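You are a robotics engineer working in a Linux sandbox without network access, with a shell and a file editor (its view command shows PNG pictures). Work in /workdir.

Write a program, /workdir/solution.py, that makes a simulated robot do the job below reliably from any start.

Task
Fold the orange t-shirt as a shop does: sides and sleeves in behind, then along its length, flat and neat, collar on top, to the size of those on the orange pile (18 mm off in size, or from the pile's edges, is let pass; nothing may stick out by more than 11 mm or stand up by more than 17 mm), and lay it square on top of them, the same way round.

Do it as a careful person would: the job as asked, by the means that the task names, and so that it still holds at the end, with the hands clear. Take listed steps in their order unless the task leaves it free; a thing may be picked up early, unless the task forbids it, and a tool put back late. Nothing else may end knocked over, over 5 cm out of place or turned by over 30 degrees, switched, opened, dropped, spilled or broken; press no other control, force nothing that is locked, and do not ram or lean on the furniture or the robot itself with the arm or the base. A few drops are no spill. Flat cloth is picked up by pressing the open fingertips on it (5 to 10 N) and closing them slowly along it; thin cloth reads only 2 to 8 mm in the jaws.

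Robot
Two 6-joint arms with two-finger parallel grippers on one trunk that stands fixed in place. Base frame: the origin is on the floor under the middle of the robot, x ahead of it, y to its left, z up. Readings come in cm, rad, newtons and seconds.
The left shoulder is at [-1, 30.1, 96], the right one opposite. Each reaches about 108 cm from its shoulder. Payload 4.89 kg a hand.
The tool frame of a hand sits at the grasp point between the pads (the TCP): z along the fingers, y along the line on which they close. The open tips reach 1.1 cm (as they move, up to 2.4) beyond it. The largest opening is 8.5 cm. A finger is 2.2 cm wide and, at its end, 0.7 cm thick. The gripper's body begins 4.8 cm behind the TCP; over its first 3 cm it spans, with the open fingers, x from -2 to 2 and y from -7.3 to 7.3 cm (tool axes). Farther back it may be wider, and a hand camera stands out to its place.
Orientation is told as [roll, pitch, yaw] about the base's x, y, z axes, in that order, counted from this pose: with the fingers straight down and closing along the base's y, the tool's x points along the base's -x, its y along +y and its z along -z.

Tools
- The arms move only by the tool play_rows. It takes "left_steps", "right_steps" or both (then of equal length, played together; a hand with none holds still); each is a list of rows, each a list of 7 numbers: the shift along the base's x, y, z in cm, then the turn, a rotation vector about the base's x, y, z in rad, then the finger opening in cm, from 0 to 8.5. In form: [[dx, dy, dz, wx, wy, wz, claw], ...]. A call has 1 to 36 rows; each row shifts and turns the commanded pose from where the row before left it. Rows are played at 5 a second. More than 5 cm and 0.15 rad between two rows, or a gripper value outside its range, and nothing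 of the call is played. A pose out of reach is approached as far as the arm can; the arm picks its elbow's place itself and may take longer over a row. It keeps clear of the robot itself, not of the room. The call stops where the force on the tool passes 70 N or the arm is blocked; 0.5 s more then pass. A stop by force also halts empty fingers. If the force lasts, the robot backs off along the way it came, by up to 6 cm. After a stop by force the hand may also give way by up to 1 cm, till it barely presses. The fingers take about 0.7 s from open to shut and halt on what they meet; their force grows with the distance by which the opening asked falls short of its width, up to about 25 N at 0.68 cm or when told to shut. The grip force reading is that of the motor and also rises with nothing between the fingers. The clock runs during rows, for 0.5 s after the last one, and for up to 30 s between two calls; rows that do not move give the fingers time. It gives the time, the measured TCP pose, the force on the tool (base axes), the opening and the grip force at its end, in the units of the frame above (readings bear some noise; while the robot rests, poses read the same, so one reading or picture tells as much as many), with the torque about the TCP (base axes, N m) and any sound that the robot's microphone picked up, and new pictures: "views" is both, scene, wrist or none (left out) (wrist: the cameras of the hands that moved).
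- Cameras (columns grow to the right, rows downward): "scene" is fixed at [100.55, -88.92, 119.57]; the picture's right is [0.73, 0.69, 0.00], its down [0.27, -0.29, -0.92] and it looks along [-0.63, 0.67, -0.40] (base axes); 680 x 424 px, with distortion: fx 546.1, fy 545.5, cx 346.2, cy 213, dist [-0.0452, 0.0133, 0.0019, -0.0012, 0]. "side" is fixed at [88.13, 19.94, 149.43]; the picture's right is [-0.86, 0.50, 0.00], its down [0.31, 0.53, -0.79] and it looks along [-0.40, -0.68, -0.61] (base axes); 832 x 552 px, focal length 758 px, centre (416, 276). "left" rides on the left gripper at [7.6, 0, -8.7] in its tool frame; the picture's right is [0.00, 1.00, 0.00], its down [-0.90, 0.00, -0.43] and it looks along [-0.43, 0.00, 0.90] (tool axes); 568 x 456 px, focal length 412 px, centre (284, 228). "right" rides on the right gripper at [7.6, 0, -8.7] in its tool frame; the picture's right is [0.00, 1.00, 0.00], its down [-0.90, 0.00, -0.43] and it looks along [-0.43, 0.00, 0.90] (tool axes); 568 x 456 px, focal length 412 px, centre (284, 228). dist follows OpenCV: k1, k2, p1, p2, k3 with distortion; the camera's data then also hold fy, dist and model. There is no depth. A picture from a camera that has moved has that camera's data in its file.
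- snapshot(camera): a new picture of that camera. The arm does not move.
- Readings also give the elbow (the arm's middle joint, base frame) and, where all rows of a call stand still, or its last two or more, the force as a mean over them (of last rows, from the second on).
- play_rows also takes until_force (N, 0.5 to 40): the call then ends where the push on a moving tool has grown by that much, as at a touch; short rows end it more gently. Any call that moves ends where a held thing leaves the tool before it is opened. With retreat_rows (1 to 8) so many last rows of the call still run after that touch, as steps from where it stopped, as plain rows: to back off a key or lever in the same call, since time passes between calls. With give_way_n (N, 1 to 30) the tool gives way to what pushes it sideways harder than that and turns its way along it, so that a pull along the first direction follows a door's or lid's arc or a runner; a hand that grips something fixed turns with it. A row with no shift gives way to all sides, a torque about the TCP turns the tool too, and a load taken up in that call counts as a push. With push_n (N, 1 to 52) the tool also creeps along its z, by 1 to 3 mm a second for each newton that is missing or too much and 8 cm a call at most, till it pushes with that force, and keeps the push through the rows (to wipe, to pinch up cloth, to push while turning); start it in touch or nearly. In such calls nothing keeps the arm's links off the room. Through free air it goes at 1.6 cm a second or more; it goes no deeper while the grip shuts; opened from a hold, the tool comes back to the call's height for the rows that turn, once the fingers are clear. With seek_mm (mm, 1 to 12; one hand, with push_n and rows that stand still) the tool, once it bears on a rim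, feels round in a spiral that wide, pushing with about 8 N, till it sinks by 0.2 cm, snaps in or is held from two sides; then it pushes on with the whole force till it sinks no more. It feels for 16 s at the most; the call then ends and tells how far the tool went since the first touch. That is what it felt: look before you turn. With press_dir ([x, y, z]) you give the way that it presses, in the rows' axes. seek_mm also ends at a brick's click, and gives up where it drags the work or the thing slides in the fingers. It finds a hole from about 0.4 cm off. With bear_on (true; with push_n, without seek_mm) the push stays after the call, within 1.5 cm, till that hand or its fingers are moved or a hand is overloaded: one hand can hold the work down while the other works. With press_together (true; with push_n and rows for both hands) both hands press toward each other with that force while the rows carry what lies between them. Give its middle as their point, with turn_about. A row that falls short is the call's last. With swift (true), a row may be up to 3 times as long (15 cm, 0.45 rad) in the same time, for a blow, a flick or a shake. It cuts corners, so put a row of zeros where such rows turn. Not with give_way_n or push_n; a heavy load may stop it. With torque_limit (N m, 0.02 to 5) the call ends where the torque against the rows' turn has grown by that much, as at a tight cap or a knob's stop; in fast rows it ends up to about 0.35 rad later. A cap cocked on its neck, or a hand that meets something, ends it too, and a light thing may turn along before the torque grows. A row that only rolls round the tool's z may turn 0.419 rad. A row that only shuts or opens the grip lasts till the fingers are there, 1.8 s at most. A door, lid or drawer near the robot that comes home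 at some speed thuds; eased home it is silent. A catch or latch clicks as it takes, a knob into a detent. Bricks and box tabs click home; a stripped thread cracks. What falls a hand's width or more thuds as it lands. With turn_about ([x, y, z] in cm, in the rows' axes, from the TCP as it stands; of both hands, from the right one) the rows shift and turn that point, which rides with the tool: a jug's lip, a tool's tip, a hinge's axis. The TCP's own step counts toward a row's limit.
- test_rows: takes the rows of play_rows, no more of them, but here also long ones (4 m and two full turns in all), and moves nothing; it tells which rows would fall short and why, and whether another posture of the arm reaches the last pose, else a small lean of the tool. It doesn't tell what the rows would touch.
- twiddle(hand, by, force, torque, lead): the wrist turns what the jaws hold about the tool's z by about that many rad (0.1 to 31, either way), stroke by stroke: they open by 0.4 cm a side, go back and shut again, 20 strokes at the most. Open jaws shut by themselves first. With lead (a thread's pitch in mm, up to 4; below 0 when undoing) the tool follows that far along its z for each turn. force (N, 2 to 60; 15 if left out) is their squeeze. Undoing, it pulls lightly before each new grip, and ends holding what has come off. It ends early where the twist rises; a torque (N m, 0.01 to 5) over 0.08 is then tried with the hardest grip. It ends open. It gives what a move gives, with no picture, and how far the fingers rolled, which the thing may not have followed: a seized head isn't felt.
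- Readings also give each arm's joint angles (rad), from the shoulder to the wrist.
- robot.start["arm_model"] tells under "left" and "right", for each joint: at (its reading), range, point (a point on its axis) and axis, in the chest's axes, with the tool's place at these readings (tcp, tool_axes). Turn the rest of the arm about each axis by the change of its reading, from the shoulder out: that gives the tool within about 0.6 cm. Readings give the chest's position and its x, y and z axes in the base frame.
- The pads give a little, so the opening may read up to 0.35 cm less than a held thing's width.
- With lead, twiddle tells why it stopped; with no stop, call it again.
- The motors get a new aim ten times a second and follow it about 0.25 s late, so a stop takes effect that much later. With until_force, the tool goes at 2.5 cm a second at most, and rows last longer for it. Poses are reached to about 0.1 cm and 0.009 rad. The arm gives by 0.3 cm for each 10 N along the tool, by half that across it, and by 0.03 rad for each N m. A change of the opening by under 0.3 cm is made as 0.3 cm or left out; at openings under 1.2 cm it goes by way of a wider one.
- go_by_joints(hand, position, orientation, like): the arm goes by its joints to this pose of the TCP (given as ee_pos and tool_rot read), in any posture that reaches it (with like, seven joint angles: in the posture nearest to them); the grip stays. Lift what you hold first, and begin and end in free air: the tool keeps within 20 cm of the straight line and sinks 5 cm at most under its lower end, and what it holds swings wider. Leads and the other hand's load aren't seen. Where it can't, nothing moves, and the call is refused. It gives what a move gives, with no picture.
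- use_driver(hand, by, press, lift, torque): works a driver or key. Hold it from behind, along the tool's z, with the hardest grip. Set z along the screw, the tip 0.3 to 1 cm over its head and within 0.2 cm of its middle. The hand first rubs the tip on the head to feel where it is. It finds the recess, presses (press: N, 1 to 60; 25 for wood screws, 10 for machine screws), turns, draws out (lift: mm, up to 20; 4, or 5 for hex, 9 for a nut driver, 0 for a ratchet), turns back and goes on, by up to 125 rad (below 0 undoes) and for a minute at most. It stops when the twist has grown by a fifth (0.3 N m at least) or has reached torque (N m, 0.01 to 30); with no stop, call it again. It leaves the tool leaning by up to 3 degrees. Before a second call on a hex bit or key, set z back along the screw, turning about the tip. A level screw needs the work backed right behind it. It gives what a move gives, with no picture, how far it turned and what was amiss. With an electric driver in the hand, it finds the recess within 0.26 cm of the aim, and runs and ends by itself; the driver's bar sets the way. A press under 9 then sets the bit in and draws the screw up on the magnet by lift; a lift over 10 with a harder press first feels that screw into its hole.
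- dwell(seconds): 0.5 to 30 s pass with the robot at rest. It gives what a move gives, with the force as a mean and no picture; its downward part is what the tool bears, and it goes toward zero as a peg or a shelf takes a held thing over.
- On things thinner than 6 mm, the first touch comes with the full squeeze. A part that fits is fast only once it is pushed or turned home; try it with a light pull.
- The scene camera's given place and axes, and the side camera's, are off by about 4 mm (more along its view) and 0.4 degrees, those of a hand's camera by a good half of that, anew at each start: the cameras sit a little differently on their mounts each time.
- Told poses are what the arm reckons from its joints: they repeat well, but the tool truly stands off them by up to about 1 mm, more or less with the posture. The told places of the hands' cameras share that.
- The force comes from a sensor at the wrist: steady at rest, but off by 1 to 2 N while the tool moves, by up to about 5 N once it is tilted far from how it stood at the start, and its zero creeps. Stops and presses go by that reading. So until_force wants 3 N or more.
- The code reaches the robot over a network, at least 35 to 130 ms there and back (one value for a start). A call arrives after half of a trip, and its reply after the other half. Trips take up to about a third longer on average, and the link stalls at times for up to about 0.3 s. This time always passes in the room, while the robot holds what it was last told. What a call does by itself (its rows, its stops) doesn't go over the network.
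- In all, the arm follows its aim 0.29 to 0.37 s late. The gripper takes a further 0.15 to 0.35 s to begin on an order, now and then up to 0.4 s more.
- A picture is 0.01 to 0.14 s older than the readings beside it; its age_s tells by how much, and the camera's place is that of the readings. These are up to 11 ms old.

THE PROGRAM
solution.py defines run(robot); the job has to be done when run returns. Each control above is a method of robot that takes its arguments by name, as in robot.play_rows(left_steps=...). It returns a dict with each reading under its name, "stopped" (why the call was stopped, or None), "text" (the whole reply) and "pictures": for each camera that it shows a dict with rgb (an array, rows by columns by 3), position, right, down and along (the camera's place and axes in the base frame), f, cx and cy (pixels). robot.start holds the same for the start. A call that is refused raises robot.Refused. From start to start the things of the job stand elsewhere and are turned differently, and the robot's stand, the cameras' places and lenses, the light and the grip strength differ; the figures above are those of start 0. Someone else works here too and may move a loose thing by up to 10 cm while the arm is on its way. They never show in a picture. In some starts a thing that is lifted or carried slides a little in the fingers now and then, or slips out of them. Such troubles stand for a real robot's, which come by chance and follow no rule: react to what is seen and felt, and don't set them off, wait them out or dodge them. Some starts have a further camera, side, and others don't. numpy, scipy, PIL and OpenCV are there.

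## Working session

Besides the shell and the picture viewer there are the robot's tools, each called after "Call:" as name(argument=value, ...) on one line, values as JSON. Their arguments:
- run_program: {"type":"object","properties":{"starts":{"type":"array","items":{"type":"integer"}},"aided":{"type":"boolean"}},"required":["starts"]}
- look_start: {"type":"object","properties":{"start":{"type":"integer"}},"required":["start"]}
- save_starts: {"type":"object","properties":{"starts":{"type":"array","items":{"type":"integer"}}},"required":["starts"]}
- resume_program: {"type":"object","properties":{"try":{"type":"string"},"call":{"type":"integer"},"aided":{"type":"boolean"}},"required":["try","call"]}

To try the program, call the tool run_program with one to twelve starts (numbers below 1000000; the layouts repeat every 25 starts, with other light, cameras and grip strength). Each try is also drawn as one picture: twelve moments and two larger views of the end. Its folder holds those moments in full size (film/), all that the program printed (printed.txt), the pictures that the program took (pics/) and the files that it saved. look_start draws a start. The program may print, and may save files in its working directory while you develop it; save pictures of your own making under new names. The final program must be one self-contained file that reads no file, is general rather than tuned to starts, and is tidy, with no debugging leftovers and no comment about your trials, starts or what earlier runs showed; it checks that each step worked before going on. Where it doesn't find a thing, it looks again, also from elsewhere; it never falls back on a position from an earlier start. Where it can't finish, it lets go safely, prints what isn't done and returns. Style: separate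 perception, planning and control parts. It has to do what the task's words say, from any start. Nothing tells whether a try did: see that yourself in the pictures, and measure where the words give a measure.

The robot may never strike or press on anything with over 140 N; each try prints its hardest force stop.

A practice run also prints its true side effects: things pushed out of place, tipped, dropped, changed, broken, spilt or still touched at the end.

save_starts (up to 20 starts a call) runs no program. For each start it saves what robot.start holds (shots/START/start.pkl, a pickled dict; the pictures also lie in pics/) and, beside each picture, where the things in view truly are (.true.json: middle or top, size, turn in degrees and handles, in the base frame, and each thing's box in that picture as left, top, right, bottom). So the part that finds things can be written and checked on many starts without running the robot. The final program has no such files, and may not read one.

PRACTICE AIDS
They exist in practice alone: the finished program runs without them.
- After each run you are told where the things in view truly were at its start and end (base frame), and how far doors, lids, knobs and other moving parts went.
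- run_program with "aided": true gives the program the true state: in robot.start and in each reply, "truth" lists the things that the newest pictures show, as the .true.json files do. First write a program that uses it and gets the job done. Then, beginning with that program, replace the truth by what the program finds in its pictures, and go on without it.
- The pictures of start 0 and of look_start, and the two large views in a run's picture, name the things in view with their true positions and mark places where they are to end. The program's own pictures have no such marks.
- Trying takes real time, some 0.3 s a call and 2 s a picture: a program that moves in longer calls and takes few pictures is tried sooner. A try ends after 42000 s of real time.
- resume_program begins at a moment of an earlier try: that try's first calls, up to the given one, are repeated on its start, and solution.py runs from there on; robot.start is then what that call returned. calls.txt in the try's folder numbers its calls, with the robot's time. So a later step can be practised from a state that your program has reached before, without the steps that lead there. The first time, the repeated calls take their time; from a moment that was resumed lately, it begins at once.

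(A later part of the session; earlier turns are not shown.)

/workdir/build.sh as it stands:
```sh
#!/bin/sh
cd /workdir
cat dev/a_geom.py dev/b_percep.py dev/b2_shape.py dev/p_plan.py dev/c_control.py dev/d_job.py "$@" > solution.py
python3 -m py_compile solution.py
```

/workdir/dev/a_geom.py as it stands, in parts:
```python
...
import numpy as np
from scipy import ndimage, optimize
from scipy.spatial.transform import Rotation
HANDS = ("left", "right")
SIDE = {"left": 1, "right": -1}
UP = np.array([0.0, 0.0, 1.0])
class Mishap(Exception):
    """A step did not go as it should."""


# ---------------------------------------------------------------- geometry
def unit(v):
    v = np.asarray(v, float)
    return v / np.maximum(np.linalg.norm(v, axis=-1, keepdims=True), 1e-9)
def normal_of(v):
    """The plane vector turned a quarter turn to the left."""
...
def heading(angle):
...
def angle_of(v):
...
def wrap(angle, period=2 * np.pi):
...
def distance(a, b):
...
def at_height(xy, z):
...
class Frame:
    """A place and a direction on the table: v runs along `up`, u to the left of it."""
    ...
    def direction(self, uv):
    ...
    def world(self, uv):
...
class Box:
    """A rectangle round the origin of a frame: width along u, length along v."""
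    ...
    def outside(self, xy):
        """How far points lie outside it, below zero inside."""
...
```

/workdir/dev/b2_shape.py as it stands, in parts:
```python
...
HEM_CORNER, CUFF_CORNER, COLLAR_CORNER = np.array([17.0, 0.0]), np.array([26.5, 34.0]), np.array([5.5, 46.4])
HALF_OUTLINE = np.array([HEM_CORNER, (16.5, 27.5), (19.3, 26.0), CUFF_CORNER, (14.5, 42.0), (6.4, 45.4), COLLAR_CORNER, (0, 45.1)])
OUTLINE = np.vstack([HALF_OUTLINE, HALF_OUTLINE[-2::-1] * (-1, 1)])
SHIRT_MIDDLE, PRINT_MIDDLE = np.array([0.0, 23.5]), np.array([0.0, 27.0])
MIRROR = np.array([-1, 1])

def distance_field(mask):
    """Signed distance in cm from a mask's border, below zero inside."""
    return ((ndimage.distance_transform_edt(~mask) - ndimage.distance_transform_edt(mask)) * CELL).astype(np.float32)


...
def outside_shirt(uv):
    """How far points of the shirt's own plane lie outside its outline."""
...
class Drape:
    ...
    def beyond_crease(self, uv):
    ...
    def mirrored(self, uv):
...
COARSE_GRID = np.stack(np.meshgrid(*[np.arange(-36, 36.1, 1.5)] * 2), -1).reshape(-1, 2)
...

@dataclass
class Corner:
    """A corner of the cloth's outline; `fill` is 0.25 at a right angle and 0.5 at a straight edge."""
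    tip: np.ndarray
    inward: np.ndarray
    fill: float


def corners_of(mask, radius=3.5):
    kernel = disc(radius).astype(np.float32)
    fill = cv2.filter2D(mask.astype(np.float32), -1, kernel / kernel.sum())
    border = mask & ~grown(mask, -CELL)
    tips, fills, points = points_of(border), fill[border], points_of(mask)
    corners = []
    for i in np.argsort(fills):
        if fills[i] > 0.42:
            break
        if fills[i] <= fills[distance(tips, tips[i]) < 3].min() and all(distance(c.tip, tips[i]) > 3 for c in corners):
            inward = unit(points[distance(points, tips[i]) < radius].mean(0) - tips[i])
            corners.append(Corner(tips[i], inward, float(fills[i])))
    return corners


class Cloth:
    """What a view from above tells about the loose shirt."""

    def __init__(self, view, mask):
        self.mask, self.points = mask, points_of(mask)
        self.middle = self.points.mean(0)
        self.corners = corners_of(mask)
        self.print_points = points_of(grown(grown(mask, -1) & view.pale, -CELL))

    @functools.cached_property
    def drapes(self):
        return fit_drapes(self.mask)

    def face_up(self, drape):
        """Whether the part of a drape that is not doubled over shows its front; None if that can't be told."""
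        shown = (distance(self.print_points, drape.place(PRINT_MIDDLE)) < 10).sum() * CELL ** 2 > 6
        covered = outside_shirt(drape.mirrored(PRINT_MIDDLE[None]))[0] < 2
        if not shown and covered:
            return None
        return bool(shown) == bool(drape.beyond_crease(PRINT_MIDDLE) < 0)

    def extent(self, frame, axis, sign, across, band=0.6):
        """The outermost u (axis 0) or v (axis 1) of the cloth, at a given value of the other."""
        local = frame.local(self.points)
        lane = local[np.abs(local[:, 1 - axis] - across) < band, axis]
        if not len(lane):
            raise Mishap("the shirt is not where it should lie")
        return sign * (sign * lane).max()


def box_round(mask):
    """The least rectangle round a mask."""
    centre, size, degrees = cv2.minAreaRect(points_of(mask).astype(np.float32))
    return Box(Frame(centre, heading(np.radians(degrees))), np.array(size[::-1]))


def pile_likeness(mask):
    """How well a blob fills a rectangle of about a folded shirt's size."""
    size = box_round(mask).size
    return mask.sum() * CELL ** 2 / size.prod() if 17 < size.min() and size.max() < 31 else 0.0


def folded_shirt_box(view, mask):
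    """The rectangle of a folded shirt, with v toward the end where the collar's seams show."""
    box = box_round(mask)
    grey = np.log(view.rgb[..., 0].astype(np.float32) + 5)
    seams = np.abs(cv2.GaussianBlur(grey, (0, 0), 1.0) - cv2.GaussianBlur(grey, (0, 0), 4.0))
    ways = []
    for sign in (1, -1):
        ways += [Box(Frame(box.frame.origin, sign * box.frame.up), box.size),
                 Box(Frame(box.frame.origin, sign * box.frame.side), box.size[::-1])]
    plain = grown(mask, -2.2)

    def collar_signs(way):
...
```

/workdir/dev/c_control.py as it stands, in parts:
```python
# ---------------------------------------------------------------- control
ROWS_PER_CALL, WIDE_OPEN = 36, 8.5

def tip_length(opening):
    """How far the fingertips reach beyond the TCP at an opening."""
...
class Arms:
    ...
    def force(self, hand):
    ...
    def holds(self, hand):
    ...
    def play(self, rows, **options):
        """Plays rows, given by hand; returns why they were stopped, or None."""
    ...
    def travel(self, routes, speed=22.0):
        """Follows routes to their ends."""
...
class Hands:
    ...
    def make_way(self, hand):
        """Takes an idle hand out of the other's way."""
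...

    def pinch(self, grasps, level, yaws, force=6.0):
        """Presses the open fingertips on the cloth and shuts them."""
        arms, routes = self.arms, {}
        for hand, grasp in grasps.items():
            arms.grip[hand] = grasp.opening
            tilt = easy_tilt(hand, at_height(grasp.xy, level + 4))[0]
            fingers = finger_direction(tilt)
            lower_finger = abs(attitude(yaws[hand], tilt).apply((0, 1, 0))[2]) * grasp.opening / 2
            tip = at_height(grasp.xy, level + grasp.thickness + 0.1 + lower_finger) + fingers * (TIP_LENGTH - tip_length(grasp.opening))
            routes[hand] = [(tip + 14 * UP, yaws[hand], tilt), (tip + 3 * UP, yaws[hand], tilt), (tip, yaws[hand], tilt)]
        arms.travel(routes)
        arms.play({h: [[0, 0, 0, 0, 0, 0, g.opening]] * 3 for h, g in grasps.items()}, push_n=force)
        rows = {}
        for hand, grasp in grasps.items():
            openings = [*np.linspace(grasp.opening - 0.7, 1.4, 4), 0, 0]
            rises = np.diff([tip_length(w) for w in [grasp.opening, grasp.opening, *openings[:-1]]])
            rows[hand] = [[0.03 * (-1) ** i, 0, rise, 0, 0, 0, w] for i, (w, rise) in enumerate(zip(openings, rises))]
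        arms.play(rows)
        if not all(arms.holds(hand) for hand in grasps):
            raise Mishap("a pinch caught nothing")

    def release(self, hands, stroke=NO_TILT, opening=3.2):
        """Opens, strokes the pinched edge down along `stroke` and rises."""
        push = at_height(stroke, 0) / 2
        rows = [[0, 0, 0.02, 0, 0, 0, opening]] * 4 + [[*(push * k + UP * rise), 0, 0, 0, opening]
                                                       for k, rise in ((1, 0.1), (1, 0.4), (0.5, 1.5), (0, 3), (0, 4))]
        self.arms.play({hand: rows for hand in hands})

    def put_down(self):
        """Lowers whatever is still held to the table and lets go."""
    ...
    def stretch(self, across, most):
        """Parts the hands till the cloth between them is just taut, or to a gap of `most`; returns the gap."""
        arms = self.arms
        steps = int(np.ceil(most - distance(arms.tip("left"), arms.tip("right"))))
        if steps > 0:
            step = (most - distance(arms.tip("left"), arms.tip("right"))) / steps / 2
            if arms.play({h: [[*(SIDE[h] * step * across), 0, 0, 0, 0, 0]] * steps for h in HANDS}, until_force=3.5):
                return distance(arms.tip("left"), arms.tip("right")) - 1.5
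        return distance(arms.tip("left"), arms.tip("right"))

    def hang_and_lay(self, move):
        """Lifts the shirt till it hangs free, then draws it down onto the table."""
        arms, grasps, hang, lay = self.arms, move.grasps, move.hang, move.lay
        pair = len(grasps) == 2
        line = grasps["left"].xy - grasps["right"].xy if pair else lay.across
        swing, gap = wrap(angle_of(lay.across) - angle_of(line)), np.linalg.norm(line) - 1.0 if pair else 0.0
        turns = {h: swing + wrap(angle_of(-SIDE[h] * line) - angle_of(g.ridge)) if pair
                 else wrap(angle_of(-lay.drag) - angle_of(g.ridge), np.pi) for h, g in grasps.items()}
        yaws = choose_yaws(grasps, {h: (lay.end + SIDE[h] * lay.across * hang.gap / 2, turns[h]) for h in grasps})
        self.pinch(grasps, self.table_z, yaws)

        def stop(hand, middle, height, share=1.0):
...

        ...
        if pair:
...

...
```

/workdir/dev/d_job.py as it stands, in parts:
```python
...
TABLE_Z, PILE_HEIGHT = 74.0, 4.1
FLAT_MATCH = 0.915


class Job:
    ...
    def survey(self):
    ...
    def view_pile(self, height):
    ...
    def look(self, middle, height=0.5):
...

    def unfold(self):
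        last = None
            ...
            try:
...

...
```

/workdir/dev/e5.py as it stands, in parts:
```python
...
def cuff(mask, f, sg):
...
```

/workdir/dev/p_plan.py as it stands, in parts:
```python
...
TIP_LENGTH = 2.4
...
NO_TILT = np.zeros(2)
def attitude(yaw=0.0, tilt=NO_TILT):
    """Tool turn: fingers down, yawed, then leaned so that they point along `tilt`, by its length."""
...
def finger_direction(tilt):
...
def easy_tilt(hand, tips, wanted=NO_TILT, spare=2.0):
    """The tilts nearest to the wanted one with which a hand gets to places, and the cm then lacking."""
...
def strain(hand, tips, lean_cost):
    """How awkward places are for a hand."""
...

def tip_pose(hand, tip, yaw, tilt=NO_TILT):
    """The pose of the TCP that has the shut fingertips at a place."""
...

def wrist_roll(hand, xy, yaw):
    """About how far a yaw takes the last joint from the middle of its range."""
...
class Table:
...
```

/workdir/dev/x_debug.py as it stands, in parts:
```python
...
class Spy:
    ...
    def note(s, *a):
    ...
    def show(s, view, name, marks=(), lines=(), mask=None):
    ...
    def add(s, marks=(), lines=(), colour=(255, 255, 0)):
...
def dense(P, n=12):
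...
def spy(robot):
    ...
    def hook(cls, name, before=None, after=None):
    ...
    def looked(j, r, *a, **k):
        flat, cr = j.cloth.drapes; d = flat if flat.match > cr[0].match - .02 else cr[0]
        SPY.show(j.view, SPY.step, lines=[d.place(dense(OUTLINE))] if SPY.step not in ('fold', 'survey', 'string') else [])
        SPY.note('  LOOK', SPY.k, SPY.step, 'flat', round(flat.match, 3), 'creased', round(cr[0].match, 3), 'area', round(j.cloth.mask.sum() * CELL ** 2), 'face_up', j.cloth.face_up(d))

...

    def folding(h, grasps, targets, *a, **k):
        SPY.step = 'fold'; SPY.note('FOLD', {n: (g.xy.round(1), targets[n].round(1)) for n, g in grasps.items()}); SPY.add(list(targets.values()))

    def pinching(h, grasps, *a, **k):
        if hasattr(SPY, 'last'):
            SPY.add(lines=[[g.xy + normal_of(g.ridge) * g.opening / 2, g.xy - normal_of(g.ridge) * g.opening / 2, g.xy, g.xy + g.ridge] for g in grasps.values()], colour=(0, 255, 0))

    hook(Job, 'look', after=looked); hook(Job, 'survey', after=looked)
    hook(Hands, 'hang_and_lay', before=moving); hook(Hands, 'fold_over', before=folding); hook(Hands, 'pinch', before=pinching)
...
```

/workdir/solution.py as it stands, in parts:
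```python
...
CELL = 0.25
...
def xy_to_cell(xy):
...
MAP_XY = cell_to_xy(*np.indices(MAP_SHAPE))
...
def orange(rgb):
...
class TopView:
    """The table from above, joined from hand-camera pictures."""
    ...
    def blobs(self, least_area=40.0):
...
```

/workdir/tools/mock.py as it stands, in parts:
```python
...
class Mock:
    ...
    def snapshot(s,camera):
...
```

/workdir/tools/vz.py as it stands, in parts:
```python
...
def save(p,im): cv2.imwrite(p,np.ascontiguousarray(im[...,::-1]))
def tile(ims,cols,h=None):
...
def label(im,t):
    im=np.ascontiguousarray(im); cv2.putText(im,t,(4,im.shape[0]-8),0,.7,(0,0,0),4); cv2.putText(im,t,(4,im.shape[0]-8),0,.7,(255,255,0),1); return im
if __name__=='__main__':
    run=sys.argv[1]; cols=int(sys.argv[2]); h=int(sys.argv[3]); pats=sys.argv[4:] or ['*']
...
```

View /workdir/view/m.jpg

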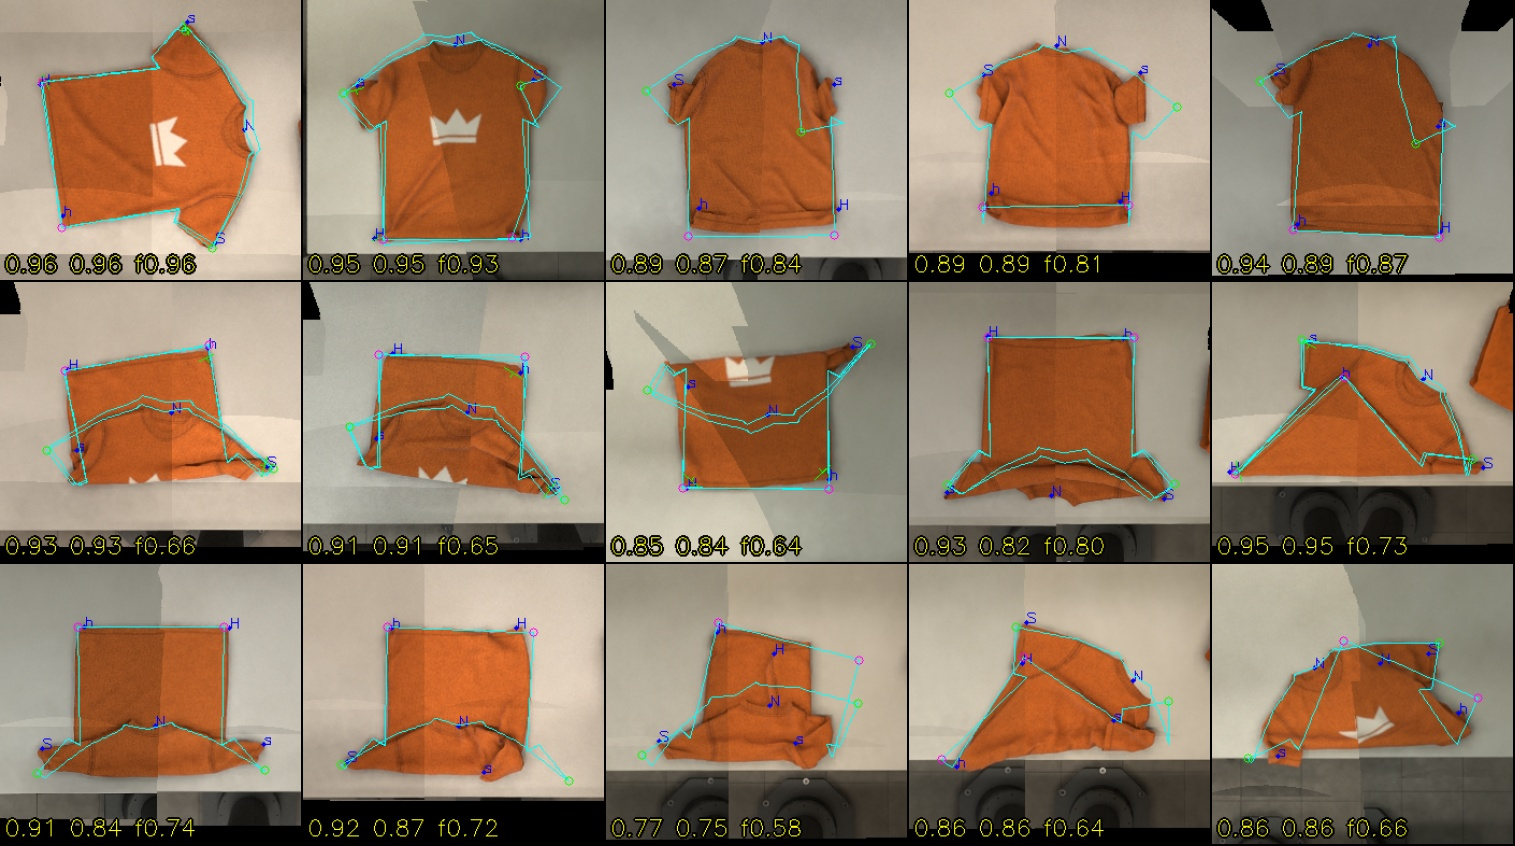

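```bash
cd /workdir && python3 - <<'EOF'
p='dev/b2_shape.py'; s=open(p).read()
s=s.replace("""def distance_field(mask):""","""def shirt_top(u):
    \"\"\"How far the shirt reaches from its hem at a distance from its middle line.\"\"\"
    return np.interp(np.abs(u), *HALF_OUTLINE[:2:-1].T)


def distance_field(mask):""",1)
a=s.index("    def face_up(self, drape):"); b=s.index("def box_round(mask):")
s=s[:a]+'''    def face_up(self, drape):
        """Whether the part of a drape that is not doubled over shows its front; None if that can't be told."""
        shown = (distance(self.print_points, drape.place(PRINT_MIDDLE)) < 11).sum() * CELL ** 2
        overlaid = outside_shirt(drape.mirrored(PRINT_MIDDLE[None]))[0] < 2 or abs(drape.beyond_crease(PRINT_MIDDLE)) < 4
        if shown < 22 and overlaid:
            return None
        return bool(shown > 10) == bool(drape.beyond_crease(PRINT_MIDDLE) < 0)

    def extent(self, frame, axis, sign, across, band=0.6):
        """The outermost u (axis 0) or v (axis 1) of the cloth at a value of the other; 0 where there is none."""
        local = frame.local(self.points)
        lane = local[np.abs(local[:, 1 - axis] - across) < band, axis]
        return sign * (sign * lane).max() if len(lane) else 0.0

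    def profile(self, frame, axis, sign, spots):
        return np.array([self.extent(frame, axis, sign, spot) for spot in spots])

    def locate(self, up, low, high):
        """The shirt's frame, given roughly its `up` and that it is folded in at u = low and u = high (or infinity)."""
        shape = COARSE_GRID + SHIRT_MIDDLE
        shape = shape[(outside_shirt(shape) < 0) & (low < shape[:, 0]) & (shape[:, 0] < high)]
        frame = Frame(self.middle - Frame((0, 0), up).direction(shape.mean(0)), up)
        creases = [u for u in (low, high) if np.isfinite(u)]
        sides, spots = (creases, np.arange(4, 40, 3.0)) if creases else ((-16.8, 16.8), np.arange(4, 23, 2.0))
        for _ in range(3):
            offsets = np.mean([self.profile(frame, 0, np.sign(u), spots) - u for u in sides], 0)
            slope, offset = stats.siegelslopes(offsets, spots)
            frame = Frame(frame.world((offset, 0)), frame.direction((slope, 1)))
            frame = Frame(frame.world((0, np.median(self.profile(frame, 1, -1, np.arange(-8, 9, 2))))), frame.up)
        return frame

    def match(self, frame, low, high):
        """How well the cloth covers the outline of a shirt folded in at u = low and u = high."""
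        uv = frame.local(MAP_XY[::2, ::2]).reshape(-1, 2)
        wanted, seen = (outside_shirt(uv) < 0) & (low < uv[:, 0]) & (uv[:, 0] < high), self.mask[::2, ::2].ravel()
        return (wanted & seen).sum() / (wanted | seen).sum()

    @functools.cached_property
    def flat_frame(self):
        """The shirt's frame if its body lies flat, whatever the sleeves do; else None."""
        flat = self.drapes[0]
        if flat.match < 0.8:
            return None
        frame = self.locate(flat.frame.up, -np.inf, np.inf)
        across, along = np.array([-14.0, -10, -5.5, 0, 5.5, 10, 14]), (3, 8, 14, 20)
        flaws = [self.profile(frame, 1, -1, across), self.profile(frame, 1, 1, across[2:5]) - shirt_top(across[2:5]),
                 self.profile(frame, 0, 1, along) - self.profile(frame, 0, -1, along) - 33.5]
        return frame if np.abs(np.concatenate(flaws)).max() < 3.0 else None

    def box(self, up):
        """The rectangle round a folded shirt, with v nearest to `up`."""
        frame = box_round(self.mask).frame
        frame = Frame(frame.origin, max((frame.up, -frame.up, frame.side, -frame.side), key=lambda way: way @ up))
        spots = np.arange(-7, 8, 2.0)
        sides = [self.profile(frame, 0, sign, spots) for sign in (-1, 1)]
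        frame = Frame(frame.origin, frame.direction((stats.siegelslopes(np.mean(sides, 0), spots)[0], 1)))
        low, high = (np.array([np.median(self.profile(frame, 0, sign, spots)), self.extent(frame, 1, sign, 0, 8)]) for sign in (-1, 1))
        return Box(Frame(frame.world((low + high) / 2), frame.up), high - low)


'''+s[b:]
open(p,'w').write(s)
p='dev/a_geom.py'; s=open(p).read()
s=s.replace("from scipy import ndimage, optimize","from scipy import ndimage, optimize, stats")
s=s.replace('''    """A step did not go as it should."""
''','''    """A step did not go as it should."""


class EmptyPinch(Mishap):
    """The fingers shut on nothing."""
''')
open(p,'w').write(s)

p='dev/p_plan.py'; s=open(p).read()
a=s.index("def tip_pose("); b=s.index("def wrist_roll(")
s=s[:a]+'''def pair_strain(left, right, z):
    """How awkward it is to pinch at two places at once."""
    slant = np.abs(wrap(angle_of(left - right) - np.pi / 2))
    return (strain("left", at_height(left, z), 20) + strain("right", at_height(right, z), 20)
            + 8 * np.maximum(slant - 0.9, 0) ** 2 + 100 * np.maximum(slant - 1.65, 0))


'''+s[b:]
a=s.index("@dataclass\nclass Grasp:")
s=s[:a]+'''@dataclass
class Grasp:
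    """A pinch at `xy` that raises a ridge of cloth. Along `sweep`, one finger comes to meet the other at xy."""
    xy: np.ndarray
    ridge: np.ndarray
    opening: float = 3.6
    thickness: float = 0.3
    sweep: tuple = (0.0, 0.0)


def tip_grasp(corner):
    """Takes a corner between the fingers, from both its sides."""
    return Grasp(corner.tip + 1.9 * corner.inward, corner.inward, 4.6)


def edge_grasp(edge_point, inward, ridge, depth=2.4, thickness=0.3):
    """One finger pins the cloth and the other sweeps its edge up."""
    return Grasp(edge_point + depth * inward, ridge, depth + 1.3, thickness, inward)


def choose_yaws(grasps, ends):
    """The yaw for each pinch that suits the wrist, also where the hand ends (place, added yaw), cameras apart."""
    yaws = {}
    for hand, grasp in grasps.items():
        end, turn = ends[hand]
        apart = sum(unit(grasp.xy - g.xy) * 40 / max(distance(grasp.xy, g.xy), 10) for g in grasps.values())

        def cost(yaw):
            roll = max(abs(wrist_roll(hand, grasp.xy, yaw)), abs(wrist_roll(hand, end, yaw + turn)))
            return 0.3 * roll + 30 * max(roll - 2.8, 0) + heading(yaw) @ apart

        yaws[hand] = min(wrap(angle_of(grasp.ridge), np.pi) + np.pi * np.arange(-1, 2), key=cost)
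    return yaws


@dataclass
class Hang:
    """How the shirt hangs from the hands; points are (toward the left hand, down).

    `sequels` lists the choices for what follows, each as pairs of points to pinch."""
    gap: float
    outline: np.ndarray
    sequels: np.ndarray = ()

    @property
    def depth(self):
        return self.outline[:, 1].max()


def hang_between(left, right, sequels, slack):
    """The hang of the shirt from two of its points."""
    line = Frame((left + right) / 2, normal_of(right - left))

    def hung(points):
        local = line.local(points)
        return np.stack([local[..., 0], np.abs(local[..., 1])], -1)

    return Hang(distance(left, right) - slack, hung(OUTLINE), hung(np.array(sequels)))


ROUGH_HANG = Hang(56, np.array([(-28, 0), (28, 0), (-18, 36), (18, 36), (0, 38)]), np.array([[[(-26, 0), (26, 0)], [(-9, 33), (9, 33)]]]))
STRING_HANG = Hang(0, np.array([(-5, -2), (5, -2), (-13, 40), (13, 40), (-10, 54), (10, 54)]), np.array([[[(0, 0), (0, 52)]]]))
LAY_EXTRA, LAY_HEIGHT = 3.0, 1.3
FOLDED_SIZE = np.array([20.9, 23.8])


@dataclass
class Lay:
    """Where the hands end (their middle), the way they drag, and the way from the right one to the left."""
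    end: np.ndarray
    drag: np.ndarray
    across: np.ndarray
    cost: float = 0.0
    level: float = 0.0


def choose_lay(hands, hang, ways, table, pile):
    """The best place to lay the shirt down. `ways` lists (angle of the drag, angle from right hand to left, cost)."""
    ends = np.stack(np.meshgrid(np.arange(table.near, table.far, 2.5), np.arange(pile.frame.origin[1], table.left, 3.0)), -1).reshape(-1, 2)
    best = None
    for drag_angle, across_angle, cost in ways:
        drag, across = heading(drag_angle), heading(across_angle)

        def laid(points, ends):
            return ends[:, None] + points[:, :1] * across - points[:, 1:] * drag

        rim = np.vstack([hang.outline, (hang.outline + np.roll(hang.outline, 1, 0)) / 2])
        cloth = laid(rim, ends)
        room = np.min([cloth[..., 0] - table.near - 3, table.far - 8 - cloth[..., 0], table.left - 3 - cloth[..., 1],
                       pile.outside(cloth) - 6], axis=0).min(1)
        keep = np.argsort(-np.minimum(room, 0), kind="stable")[:max(40, (room > -3).sum())]
        costs = cost + 4 * np.maximum(-room[keep], 0) + 0.3 * np.maximum(6 - room[keep], 0)
        for hand in hands:
            low = ends[keep] + SIDE[hand] * across * hang.gap / 2
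            costs += strain(hand, at_height(low, table.z + LAY_HEIGHT), 6)
            costs += strain(hand, at_height(low - (hang.depth + LAY_EXTRA) * drag, table.z + hang.depth + 2), 2)
        sequel_costs = []
        for sequel in hang.sequels:
            pairs = [laid(pair, ends[keep]).swapaxes(0, 1) for pair in sequel]
            sequel_costs.append(sum(np.minimum(pair_strain(a, b, table.z), pair_strain(b, a, table.z)) for a, b in pairs))
        costs += 0.6 * np.min(sequel_costs, 0) + 0.1 * np.mean(sequel_costs, 0)
        if best is None or costs.min() < best.cost:
            best = Lay(ends[keep][costs.argmin()], drag, across, costs.min())
    return best


def pair_ways(senses, turns=np.arange(-60, 61, 10), best_turn=0):
    """Ways to lay with both hands, turned by degrees: sense -1 drags toward the robot, +1 away from it."""
    return [(turn + (np.pi if sense < 0 else 0), turn + np.pi / 2, 4 * (turn - np.radians(best_turn)) ** 2 + 0.5 * sense)
            for sense in senses for turn in np.radians(turns)]


def turning_sense(left, right, bulk):
    """The sense of the lay that turns a shirt over which is taken at two places, with its bulk at a third."""
    return 1 if normal_of(left - right) @ (bulk - right) < 0 else -1


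@dataclass
class Move:
    """Take the shirt at these places, lift it over its middle till it hangs, and lay it down again."""
    name: str
    grasps: dict
    middle: np.ndarray
    hang: Hang
    lay: Lay

    @property
    def outcome(self):
        """About where the shirt's middle lies afterwards."""
        return self.lay.end - self.hang.depth / 2 * self.lay.drag


def pinch_strain(grasps, table):
    overhang = sum(20 * max(table.near + 1 - g.xy[0], 0) for g in grasps.values())
    if len(grasps) == 2:
        return overhang + pair_strain(grasps["left"].xy, grasps["right"].xy, table.z)
    return overhang + sum(strain(hand, at_height(g.xy, table.z), 20) for hand, g in grasps.items())


def cheapest(options):
    """The choice with the least cost out of (cost, choice), or None."""
    return min(options, key=lambda option: option[0])[1] if options else None


def string_move(cloth, table, pile, held=None):
    """One hand lifts the shirt by a tip and draws it out along the table: its far end is then a corner."""
    ways = [(sign * np.pi / 2 + turn, turn, 8 * turn ** 2) for sign in (1, -1) for turn in (-0.3, 0, 0.3)]
    lays = {hand: choose_lay([hand], STRING_HANG, ways, table, pile) for hand in HANDS}
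    origin = cloth.middle if held is None else held
    options = []
    for corner, hand in itertools.product(cloth.corners, HANDS):
        grasps = {hand: tip_grasp(corner)}
        cost = lays[hand].cost + pinch_strain(grasps, table) + 40 * corner.fill - 0.7 * distance(corner.tip, origin)
        options.append((cost, Move("string", grasps, cloth.middle, STRING_HANG, lays[hand])))
    return cheapest(options)


def ends_move(cloth, table, pile):
    """Both hands take a drawn-out shirt by its ends; None if it is too short for that."""
    ends = cheapest([(25 * (a.fill + b.fill) - distance(a.tip, b.tip), (a, b)) for a, b in itertools.permutations(cloth.corners, 2)
                     if a.tip[1] > b.tip[1] + 15 and distance(a.tip, b.tip) > 39])
    if ends is None:
        return None
    lay = choose_lay(HANDS, ROUGH_HANG, pair_ways((-1, 1)), table, pile)
    return Move("ends", dict(zip(HANDS, map(tip_grasp, ends))), cloth.middle, ROUGH_HANG, lay)


def key_grasp(cloth, drape, key, partner):
    """The pinch at a hem or cuff corner of a drape and its doubt; None if the corner isn't laid bare."""
    expected = drape.place(key)
    inward = unit(drape.place(key + 3 * unit(SHIRT_MIDDLE + (0, 4) - key)) - expected)
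    near_crease = abs(drape.beyond_crease(key)) < 5
    if not near_crease and outside_shirt(drape.mirrored(key[None]))[0] < 1.5:
        return None
    doubts = [(0.35 * distance(c.tip, expected) + 2 * (1 - c.inward @ inward) + 12 * max(c.fill - 0.27, 0), i)
              for i, c in enumerate(cloth.corners) if distance(c.tip, expected) < 9]
    if not doubts:
        return None
    doubt, index = min(doubts)
    corner = cloth.corners[index]
    if near_crease or drape.match < 0.83 or doubt > 1.8 or key[1] > 0:
        return tip_grasp(corner), doubt
    ridge = unit(drape.place(key + unit(partner - key)) - expected)
    into = normal_of(ridge) * np.sign(normal_of(ridge) @ inward)
    along = corner.tip + 1.4 * ridge
    return edge_grasp(along + cloth.extent(Frame(along, into), 1, -1, 0, 0.8) * into, into, ridge, 2.0), doubt


CREASE_U = FOLDED_SIZE[0] / 2 + 0.2
HEM_PAIR, CUFF_PAIR = (HEM_CORNER, HEM_CORNER * MIRROR), (CUFF_CORNER, CUFF_CORNER * MIRROR)
CORNER_PAIRS = [
    ("hem", HEM_PAIR, 0.0, [[[(u, 1), (u, 43)]] for u in (CREASE_U, -CREASE_U)]),
    ("cuffs", CUFF_PAIR, 2.5, [[HEM_PAIR]]),
    ("side", (HEM_CORNER, CUFF_CORNER), 5.0, [[CUFF_PAIR]]),
    ("side", (HEM_CORNER * MIRROR, CUFF_CORNER * MIRROR), 5.0, [[CUFF_PAIR]]),
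]


def corner_move(cloth, table, pile, shunned=()):
    """Both hands take two neighbouring corners, at best the hem's, to lay the shirt face up; None if none are seen."""
    flat, creased = cloth.drapes
    options = []
    for drape, (name, (a, b), cost, sequels) in itertools.product([flat, *creased], CORNER_PAIRS):
        taken = [key_grasp(cloth, drape, a, b), key_grasp(cloth, drape, b, a)]
        if drape.match < 0.79 or None in taken or distance(taken[0][0].xy, taken[1][0].xy) < 17:
            continue
        if taken[0][0].xy[1] < taken[1][0].xy[1]:
            a, b, taken = b, a, taken[::-1]
        grasps = {"left": taken[0][0], "right": taken[1][0]}
        cost += 30 * (1 - drape.match) + taken[0][1] + taken[1][1] + 0.2 * pinch_strain(grasps, table) + 5 * shunned.count(name)
        senses, face_up = (-1, 1), cloth.face_up(drape)
        if face_up is not None and name == "hem":
            senses = (turning_sense(*drape.frame.world([a, b, SHIRT_MIDDLE])) * (-1 if face_up else 1),)
        options.append((cost, (name, grasps, hang_between(a, b, sequels, 2.5), senses)))
    if not options or min(option[0] for option in options) > 17:
        return None
    name, grasps, hang, senses = cheapest(options)
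    return Move(name, grasps, cloth.middle, hang, choose_lay(HANDS, hang, pair_ways(senses), table, pile))


def crease_move(cloth, frame, table, pile):
    """Both hands take the flat shirt on the line of the first fold and turn it face down, collar toward the robot.

    The side and its sleeve then lie folded in on its back."""
    options = []
    for u in (CREASE_U, -CREASE_U):
        hem, shoulder = np.array([u, cloth.extent(frame, 1, -1, u) + 1.4]), np.array([u, cloth.extent(frame, 1, 1, u) - 1.9])
        spots = np.sign(u) * np.arange(9, 16, 2)
        flaw = np.abs(cloth.profile(frame, 1, 1, spots) - shirt_top(spots)).mean()
        sequels = [[[key * (-np.sign(u), 1) for key in (HEM_CORNER, CUFF_CORNER)], [(8, 2), (-8, 2)], [(8, 42), (-8, 42)]]]
        for a, b, lean in ((hem, shoulder, -1), (shoulder, hem, 1)):
            grasps = {"left": Grasp(frame.world(a), -lean * frame.up), "right": Grasp(frame.world(b), lean * frame.up)}
            cost = pinch_strain(grasps, table) + 3 * flaw
            if pair_strain(frame.world(a), frame.world(b), table.z) > pair_strain(frame.world(b), frame.world(a), table.z) + 15:
                continue
            hang = hang_between(a, b, sequels, -0.3)
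            ways = pair_ways([turning_sense(*frame.world([a, b, SHIRT_MIDDLE]))], lean * np.arange(20, 61, 5), lean * 40)
            lay = choose_lay(HANDS, hang, ways, table, pile)
            options.append((cost + lay.cost, Move("crease", grasps, cloth.middle, hang, lay)))
    return cheapest(options)


@dataclass
class Fold:
    """Carry pinched edges over to their targets and let go at a height."""
    grasps: dict
    targets: dict
    height: float


def shared_fold(grasps, targets, height, table):
    """Gives two pinches and their targets to the hands that they suit."""
    def cost(order):
        return sum(pair_strain(*(places[i] for i in order), table.z) for places in ([g.xy for g in grasps], targets))

    order = min(((0, 1), (1, 0)), key=cost)
    return Fold({h: grasps[i] for h, i in zip(HANDS, order)}, {h: targets[i] for h, i in zip(HANDS, order)}, height)


def side_fold(cloth, frame, line, table):
    """Folds the side beyond u = line in, by its hem corner and its cuff."""
    sign = np.sign(line)
    hem_v = cloth.extent(frame, 1, -1, sign * 13.5) + 1.6
    local = frame.local(cloth.points)
    outward = sign * local[:, 0]
    edge_points = [(cloth.extent(frame, 0, sign, hem_v + 0.5), hem_v), (sign * outward.max(), local[outward > outward.max() - 1.5, 1].mean())]
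    grasps = [edge_grasp(frame.world(p), -sign * frame.side, frame.up, depth) for p, depth in zip(edge_points, (2.0, 2.8))]
    targets = [frame.world((2 * line, 0) + frame.local(g.xy) * MIRROR) for g in grasps]
    return shared_fold(grasps, targets, 1.5, table)


def length_fold(cloth, frame, table):
    """Folds the hem up to the shoulders."""
    line = cloth.extent(frame, 1, 1, 0, 8) - FOLDED_SIZE[1]
    grasps = []
    for sign in (1, -1):
        u = cloth.extent(frame, 0, sign, 3) - sign * 2.4
        grasps.append(edge_grasp(frame.world((u, cloth.extent(frame, 1, -1, u))), frame.up, frame.side, 2.6, 0.7))
    targets = [frame.world((0, 2 * line) - frame.local(g.xy) * MIRROR) for g in grasps]
    return shared_fold(grasps, targets, 2.2, table)


def turnover_move(cloth, package, goal, level):
    """Both hands take the folded shirt at its open end and lay it face up, with its middle and collar as in `goal`."""
    frame, grasps = package.frame, {}
    for hand in HANDS:
        u = -SIDE[hand] * (package.size[0] / 2 - 2.6)
        edge = frame.world((u, cloth.extent(frame, 1, 1, u)))
        grasps[hand] = edge_grasp(edge, -frame.up, SIDE[hand] * frame.side, 3.2, 1.2)
    held = frame.local([g.xy for g in grasps.values()]).mean(0)[1]
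    hang = Hang(distance(grasps["left"].xy, grasps["right"].xy), np.array([(0, 0), (0, held + package.size[1] / 2)]))
    return Move("turnover", grasps, frame.origin, hang, Lay(goal.world((0, held)), goal.up, goal.side, level=level))
'''
open(p,'w').write(s)

p='dev/c_control.py'; s=open(p).read()
a=s.index("    def pinch(self"); b=s.index("    def release(self")
s=s[:a]+'''    def pinch(self, grasps, yaws, level=0.0, force=6.0):
        """Presses the open fingertips on the cloth and shuts them."""
        arms, routes, rows = self.arms, {}, {}
        for hand, grasp in grasps.items():
            arms.grip[hand] = grasp.opening
            sweep = at_height(grasp.sweep, 0)
            tilt = easy_tilt(hand, at_height(grasp.xy, self.table_z + level + 4))[0]
            lower_finger = abs(attitude(yaws[hand], tilt).apply((0, 1, 0))[2]) * grasp.opening / 2
            tip = (at_height(grasp.xy, self.table_z + level + grasp.thickness + lower_finger) - sweep * grasp.opening / 2
                   + finger_direction(tilt) * (TIP_LENGTH - tip_length(grasp.opening)))
            routes[hand] = [(tip + height * UP, yaws[hand], tilt) for height in (14, 3, 0)]
            openings = np.array([grasp.opening, *np.linspace(grasp.opening, 1.4, CLOSING_STEPS + 1)[1:], 0, 0])
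            rises = np.diff(tip_length(np.r_[openings[0], openings[:-1]]))
            rows[hand] = [[*(sweep * (wide - narrow) / 2 + UP * rise), 0, 0, 0, narrow]
                          for wide, narrow, rise in zip(openings, openings[1:], rises)]
        arms.travel(routes)
        for _ in range(3):
            arms.play({h: [[0, 0, 0, 0, 0, 0, g.opening]] * 3 for h, g in grasps.items()}, push_n=force)
            if min(arms.force(hand)[2] for hand in grasps) > force / 2:
                break
        arms.play(rows)
        if not all(arms.holds(hand) for hand in grasps):
            raise EmptyPinch("a pinch caught nothing")

'''+s[b:]
s=s.replace("ROWS_PER_CALL, WIDE_OPEN = 36, 8.5","ROWS_PER_CALL, WIDE_OPEN, CLOSING_STEPS = 36, 8.5, 2")
a=s.index("    def hang_and_lay(self")
s=s[:a]+'''    def check_hold(self, hands):
        if not all(self.arms.holds(hand) for hand in hands):
            raise Mishap("the shirt slipped out")

    def hang_and_lay(self, move):
        """Lifts the shirt till it hangs free, then draws it down onto the table or the pile."""
        arms, grasps, hang, lay = self.arms, move.grasps, move.hang, move.lay
        pair = len(grasps) == 2
        line = grasps["left"].xy - grasps["right"].xy if pair else lay.across
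        swing, gap = wrap(angle_of(lay.across) - angle_of(line)), np.linalg.norm(line) - 0.5 if pair else 0.0
        turns = {h: swing + wrap(angle_of(-SIDE[h] * line) - angle_of(g.ridge)) if pair
                 else wrap(angle_of(-lay.drag) - angle_of(g.ridge), np.pi) for h, g in grasps.items()}
        yaws = choose_yaws(grasps, {h: (lay.end + SIDE[h] * lay.across * hang.gap / 2, turns[h]) for h in grasps})
        self.pinch(grasps, yaws)

        def stop(hand, middle, height, share=1.0):
            place = middle + SIDE[hand] * gap / 2 * heading(angle_of(line) + share * swing)
            return at_height(place, self.table_z + height), yaws[hand] + share * turns[hand], NO_TILT

        start, high = np.mean([g.xy for g in grasps.values()], 0), lay.level + hang.depth + 2
        top = lay.end - (hang.depth + LAY_EXTRA) * lay.drag
        path = [(start, 3.0, 0), (start + 0.6 * (move.middle - start), 0.55 * high, 0),
                (move.middle + 0.2 * (top - move.middle), high, 0.25), (top, high, 1)]
        arms.travel({h: [stop(h, *point) for point in path] for h in grasps})
        self.check_hold(grasps)
        if pair:
            gap = self.stretch(lay.across, hang.gap)
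        thickness = max(g.thickness for g in grasps.values())
        path = [(hang.depth + LAY_EXTRA, hang.depth + 2), *((LAY_EXTRA + k * hang.depth, 1 + k * hang.depth) for k in (0.75, 0.5, 0.25)),
                (LAY_EXTRA + 1, 2.2 + thickness), (0, 1.0 + thickness)]
        arms.travel({h: [stop(h, lay.end - back * lay.drag, lay.level + height) for back, height in path] for h in grasps},
                    speed=19 if hang.depth > 30 else 12)
        self.check_hold(grasps)
        self.release(grasps, 1.5 * lay.drag, 2.9 + thickness)

    def fold_over(self, fold):
        """Carries pinched edges in an arc to their targets."""
        grasps, targets = fold.grasps, fold.targets
        yaws = choose_yaws(grasps, {h: (targets[h], 0.0) for h in grasps})
        self.pinch(grasps, yaws)
        routes = {hand: [] for hand in grasps}
        for (hand, grasp), angle in itertools.product(grasps.items(), np.linspace(0, np.pi, 9)[1:]):
            share, radius = (1 - np.cos(angle)) / 2, distance(grasp.xy, targets[hand]) / 2
            height = fold.height * share + 0.75 * radius * np.sin(angle)
            routes[hand].append((at_height(grasp.xy + share * (targets[hand] - grasp.xy), self.table_z + height), yaws[hand], NO_TILT))
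        self.arms.travel(routes, speed=16)
        self.check_hold(grasps)
        self.release(grasps, 1.5 * unit(sum(targets[h] - g.xy for h, g in grasps.items())))
'''
s=s.replace("""        steps = int(np.ceil(most - distance(arms.tip("left"), arms.tip("right"))))
        if steps > 0:""","""        steps = int(np.ceil(most - distance(arms.tip("left"), arms.tip("right"))))
        if steps > 1:""").replace("""                return distance(arms.tip("left"), arms.tip("right")) - 1.5
        return distance(arms.tip("left"), arms.tip("right"))""","""                return distance(arms.tip("left"), arms.tip("right")) - 1.5
        return most""")
open(p,'w').write(s)

p='dev/d_job.py'; s=open(p).read()
s=s.replace("FLAT_MATCH = 0.915\n","")
a=s.index("    def unfold(self):")
s=s[:a]+'''    def perform(self, move, height=0.5):
        for hand in set(HANDS) - set(move.grasps):
            self.hands.make_way(hand)
        self.hands.hang_and_lay(move)
        self.look(move.outcome, height)

    def spread(self):
        """Takes the shirt up and lays it down again till it lies flat, face up."""
        moves = []
        for _ in range(12):
            cloth, table, pile = self.cloth, self.table, self.pile
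            flat = cloth.flat_frame is not None
            if flat and cloth.face_up(cloth.drapes[0]):
                return
            if moves and moves[-1].name == "string":
                move = ends_move(cloth, table, pile) or string_move(cloth, table, pile, moves[-1].lay.end)
            else:
                move = corner_move(cloth, table, pile, [] if flat else [m.name for m in moves[-2:]]) or string_move(cloth, table, pile)
            try:
                self.perform(move)
                moves.append(move)
            except Mishap:
                self.hands.put_down()
                self.look(cloth.middle)
        raise Mishap("the shirt would not lie flat")

    def locate(self, up, low, high):
        frame = self.cloth.locate(up, low, high)
        if self.cloth.match(frame, low, high) < 0.8:
            raise Mishap("a fold went wrong")
        return frame

    def fold_sides(self):
        """Folds both sides in behind; the shirt is left face down. Returns its frame."""
        move = crease_move(self.cloth, self.cloth.flat_frame, self.table, self.pile)
        self.perform(move, 0.7)
        up = move.lay.across * np.sign(-move.lay.across[0])
        half = FOLDED_SIZE[0] / 2
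        sign = np.sign(move.lay.drag @ normal_of(up))
        frame = self.locate(up, *sorted((sign * half, -sign * np.inf)))
        self.hands.fold_over(side_fold(self.cloth, frame, -sign * half, self.table))
        self.look(frame.world(SHIRT_MIDDLE), 0.8)
        return self.locate(frame.up, -half, half)

    def fold_length(self, frame):
        self.hands.fold_over(length_fold(self.cloth, frame, self.table))
        self.look(frame.world((0, 35)), 1.2)
        return self.cloth.box(frame.up)
'''
open(p,'w').write(s)

p='dev/x_debug.py'; s=open(p).read()
s=s.replace("""    def folding(h, grasps, targets, *a, **k):
""","""    def folding(h, fold):
        grasps, targets = fold.grasps, fold.targets
""")
s=s.replace("'face_up', j.cloth.face_up(d))","'face_up', j.cloth.face_up(d), 'FLAT' if j.cloth.flat_frame else '')")
s=s.replace("not in ('fold', 'survey', 'string')","not in ('fold', 'survey', 'string', 'crease', 'turnover')")
s=s.replace("""[[g.xy + normal_of(g.ridge) * g.opening / 2, g.xy - normal_of(g.ridge) * g.opening / 2, g.xy, g.xy + g.ridge] for g in grasps.values()]""",
"""[np.array([g.xy + normal_of(g.ridge) * g.opening / 2, g.xy - normal_of(g.ridge) * g.opening / 2, g.xy, g.xy + g.ridge]) - np.array(g.sweep) * g.opening / 2 for g in grasps.values()]""")
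s=s.replace("""    hook(Job, 'look'""","""    def located(j, f, up, low, high):
        c = j.cloth
        SPY.note('  LOCATE', f.origin.round(1), round(np.degrees(angle_of(f.up)), 1), 'match', round(c.match(f, low, high), 3))
        for sg in (1, -1): SPY.note('    side', sg, c.profile(f, 0, sg, range(2, 45, 4)).round(1).tolist())
        for sg in (1, -1): SPY.note('    end', sg, c.profile(f, 1, sg, range(-9, 10, 3)).round(1).tolist())
        SPY.add(lines=[f.world(np.clip(dense(OUTLINE), (low, -9), (high, 99)))])

    hook(Job, 'locate', after=located)
    hook(Job, 'look'""")
open(p,'w').write(s)
EOF
cat > dev/e8.py <<'EOF'


def report_box(c, b):
    f = b.frame
    SPY.note('  BOX', f.origin.round(1), round(np.degrees(angle_of(f.up)), 1), b.size.round(1))
    for sg in (1, -1): SPY.note('    side', sg, c.profile(f, 0, sg, range(-10, 11, 2)).round(1).tolist())
    for sg in (1, -1): SPY.note('    end', sg, c.profile(f, 1, sg, range(-9, 10, 3)).round(1).tolist())


def one_hand(j, package, edge):
    a, hd, pile, c, f = j.arms, j.hands, j.pile, j.cloth, package.frame
    n = {'fold': -1, 'open': 1}[edge]
    g = edge_grasp(f.world((0, c.extent(f, 1, n, 0))), -n * f.up, f.side, 3.2, 1.2)
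    held = f.local(g.xy)[1]; D = abs(held) + package.size[1] / 2
    drag = n * pile.frame.up; end = pile.frame.world((0, held))
    turn = wrap(angle_of(pile.frame.up) - angle_of(f.up) + (np.pi if edge == 'open' else 0))
    hd.make_way('left')
    yaw = choose_yaws({'right': g}, {'right': (end, turn)})['right']
    hd.pinch({'right': g}, {'right': yaw})
    top = TABLE_Z + PILE_HEIGHT
    a.travel({'right': [(at_height(g.xy, TABLE_Z + 3), yaw, NO_TILT), (at_height(g.xy - n * f.up * D * .4, TABLE_Z + D * .6), yaw, NO_TILT),
                        (at_height(g.xy - n * f.up * D * .6, top + D + 2), yaw, NO_TILT), (at_height(end - drag * (D + 2), top + D + 2), yaw + turn, NO_TILT)]}, 18)
    SPY.snapshot(camera='scene')
    a.travel({'right': [(at_height(end - drag * (2 + D * .75), top + 1 + D * .75), yaw + turn, NO_TILT), (at_height(end - drag * 4, top + 3.4), yaw + turn, NO_TILT),
                        (at_height(end, top + 2.2), yaw + turn, NO_TILT)]}, 12)
    hd.release(['right'], 1.5 * drag, 4.1)


def show_pile(j):
    pile = j.pile
    j.hands.make_way('left')
    v, m = j.view_pile(PILE_HEIGHT + 1)
    SPY.show(v, 'placed', lines=[pile.frame.world(np.array([(1, 1), (1, -1), (-1, -1), (-1, 1), (1, 1)]) * pile.size / 2)])
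    report_box(Cloth(v, m), pile)
    SPY.snapshot(camera='scene')


def run(robot):
    global CLOSING_STEPS
    j = Job(spy(robot)); note = SPY.note
    j.survey()
    note('table', j.table, 'pile', j.pile.frame.origin, np.degrees(angle_of(j.pile.frame.up)) - 90, j.pile.size)
    k = min(((distance(j.pile.frame.origin, p), v) for p, v in (((59, -34.4), 0), ((49.4, -38.6), 1), ((57.2, -37), 2), ((64.8, -41.2), 3), ((41.6, -20.6), 4), ((76, -80), 5))))[1]
    way = ['two', 'two', 'two', 'two', 'open', 'fold'][k]
    CLOSING_STEPS = [2, 1, 2, 1, 2, 2][k]
    note('variant', way, CLOSING_STEPS)
    try:
        j.spread()
        package = j.fold_length(j.fold_sides())
        report_box(j.cloth, package)
        if way == 'two':
            j.hands.hang_and_lay(turnover_move(j.cloth, package, j.pile.frame, PILE_HEIGHT))
        elif way == 'open':
            one_hand(j, package, 'open')
        else:
            goal = Frame((j.table.near + 20, package.frame.origin[1]), (1, 0))
            j.perform(turnover_move(j.cloth, package, goal, 0), 1.2)
            package = j.cloth.box(goal.up); report_box(j.cloth, package)
            one_hand(j, package, 'fold')
        show_pile(j)
    except Mishap as m:
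        print('gave up', m); j.hands.put_down()
EOF
./build.sh dev/x_debug.py dev/e8.py
cat > tools/policy_test.py <<'EOF'
import sys,glob,time,re,os; sys.path.insert(0,'tools'); sys.path.insert(0,'.')
from vz import tile,label,save
from solution import *
L={0:((76,-80),-77,46,20),1:((59,-34.4),-112,25.75,65.5),3:((57,-37.2),-99,30.75,55),4:((49.4,-38.6),-85,20.5,59.75),6:((82.6,-29.9),-84,46,68),7:((50.9,-16),-117,21,75),8:((41.6,-20.6),-92,20.75,69.75),12:((80.7,-10.3),-65,46,80),17:((64.8,-41.2),-113,35.5,59.75)}
def load(f):
    log=open(os.path.dirname(f)+'/log.txt').read() if os.path.exists(os.path.dirname(f)+'/log.txt') else ''
    m=re.search(r'near=\D*\d*\(?([\d.]+)\)?, far=\D*\d*\(([\d.]+)\), left=\D*\d*\(([\d.]+)\)\) pile \[ *([-\d.]+) +([-\d.]+) *\] ([-\d.]+)',log)
    if m: near,far,left,x,y,yaw=map(float,m.groups()); c=(x,y)
    else: c,yaw,near,left=L[int(f.split('start')[1].split('/')[0])%25]
    pile=Box(Frame(c,heading(np.radians(yaw+90))),np.array([21.,24])); table=Table(74,near,near+72,left)
    rgb=cv2.imread(f)[...,::-1].copy(); v=TopView.__new__(TopView); v.rgb=rgb; v.seen=rgb.any(2); v.orange=orange(rgb)&(pile.outside(MAP_XY)>3); v.pale=v.seen&(rgb[...,2]>.6*rgb[...,0])
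    return v,Cloth(v,v.blobs()[0]),table,pile
px=lambda p:np.stack(xy_to_cell(p)[::-1],-1).round().astype(np.int32)
def draw(im,grasps):
    for h,g in grasps.items():
        P=np.array([g.xy+normal_of(g.ridge)*g.opening/2,g.xy-normal_of(g.ridge)*g.opening/2,g.xy,g.xy+g.ridge])-np.array(g.sweep)*g.opening/2
        cv2.polylines(im,[px(P)],False,(0,255,0) if h=='left' else (0,0,255),2)
if __name__=='__main__':
  ims=[]
  for f in sys.argv[1:]:
    v,c,table,pile=load(f); t=time.time(); fl=c.flat_frame
    mv=crease_move(c,fl,table,pile) if fl is not None and c.face_up(c.drapes[0]) else corner_move(c,table,pile) or string_move(c,table,pile)
    im=cv2.imread(f.replace('raw','top'))[...,::-1].copy(); draw(im,mv.grasps)
    o=mv.hang.outline; cv2.polylines(im,[px(mv.lay.end+o[:,:1]*mv.lay.across-o[:,1:]*mv.lay.drag)],True,(255,255,255),1)
    print(f,round(time.time()-t,1),'flat' if fl is not None else '',mv.name,round(mv.lay.cost,1),'print',round(len(c.print_points)*CELL**2),c.face_up(c.drapes[1][0]))
    cc=px(c.middle); im=np.pad(im,((200,200),(200,200),(0,0)))[cc[1]+40:cc[1]+360,cc[0]+40:cc[0]+360]
    ims.append(label(im,f[5:].replace('_start','/').replace('/raw',' ')[:-4]+' '+mv.name))
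  save('view/m.jpg',tile(ims,6,300))
EOF
python3 tools/policy_test.py runs/010_start4/raw0{3,4,5,6}*.png runs/010_start0/raw0{3,4,6,7}*.png runs/010_start8/raw0{3,4,5}*.png runs/010_start17/raw0{4,7,8,9}*.png runs/010_start1/raw0{3,5,6,7}*.png runs/010_start3/raw0{4,6,7,8,9}*.png
```

```text
runs/010_start4/raw03_ends.png 1.3  hem 2.2 print 0 None
runs/010_start4/raw04_side.png 0.7  hem 2.2 print 0 None
runs/010_start4/raw05_side.png 0.8 flat crease 0.1 print 42 True
runs/010_start4/raw06_side.png 0.8  cuffs -0.5 print 0 False
runs/010_start0/raw03_ends.png 0.7  hem 6.2 print 0 None
runs/010_start0/raw04_hem.png 0.9 flat crease 4.5 print 46 True
runs/010_start0/raw06_side.png 0.7  hem 6.2 print 0 False
runs/010_start0/raw07_side.png 0.7  hem 6.2 print 0 False
runs/010_start8/raw03_ends.png 0.5  hem 2.5 print 0 None
runs/010_start8/raw04_side.png 0.6  hem 2.5 print 0 False
runs/010_start8/raw05_side.png 0.6  cuffs -0.5 print 0 False
runs/010_start17/raw04_ends.png 0.5  cuffs -0.4 print 0 None
runs/010_start17/raw07_ends.png 0.6  cuffs -0.4 print 0 None
runs/010_start17/raw08_side.png 0.6  cuffs -0.4 print 0 None
runs/010_start17/raw09_side.png 0.6  hem 2.8 print 0 False
runs/010_start1/raw03_ends.png 0.4  string 0.0 print 0 None
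runs/010_start1/raw05_ends.png 0.6  hem 2.3 print 6 None
runs/010_start1/raw06_side.png 0.6  cuffs -0.5 print 13 None
runs/010_start1/raw07_side.png 0.6  cuffs -0.5 print 1 None
runs/010_start3/raw04_ends.png 0.4  string 0.0 print 0 None
runs/010_start3/raw06_ends.png 0.6  hem 2.4 print 0 None
runs/010_start3/raw07_side.png 0.5  hem 3.7 print 34 True
runs/010_start3/raw08_side.png 0.6  cuffs -0.5 print 0 False
runs/010_start3/raw09_cuffs.png 0.6  hem 2.4 print 0 None
```

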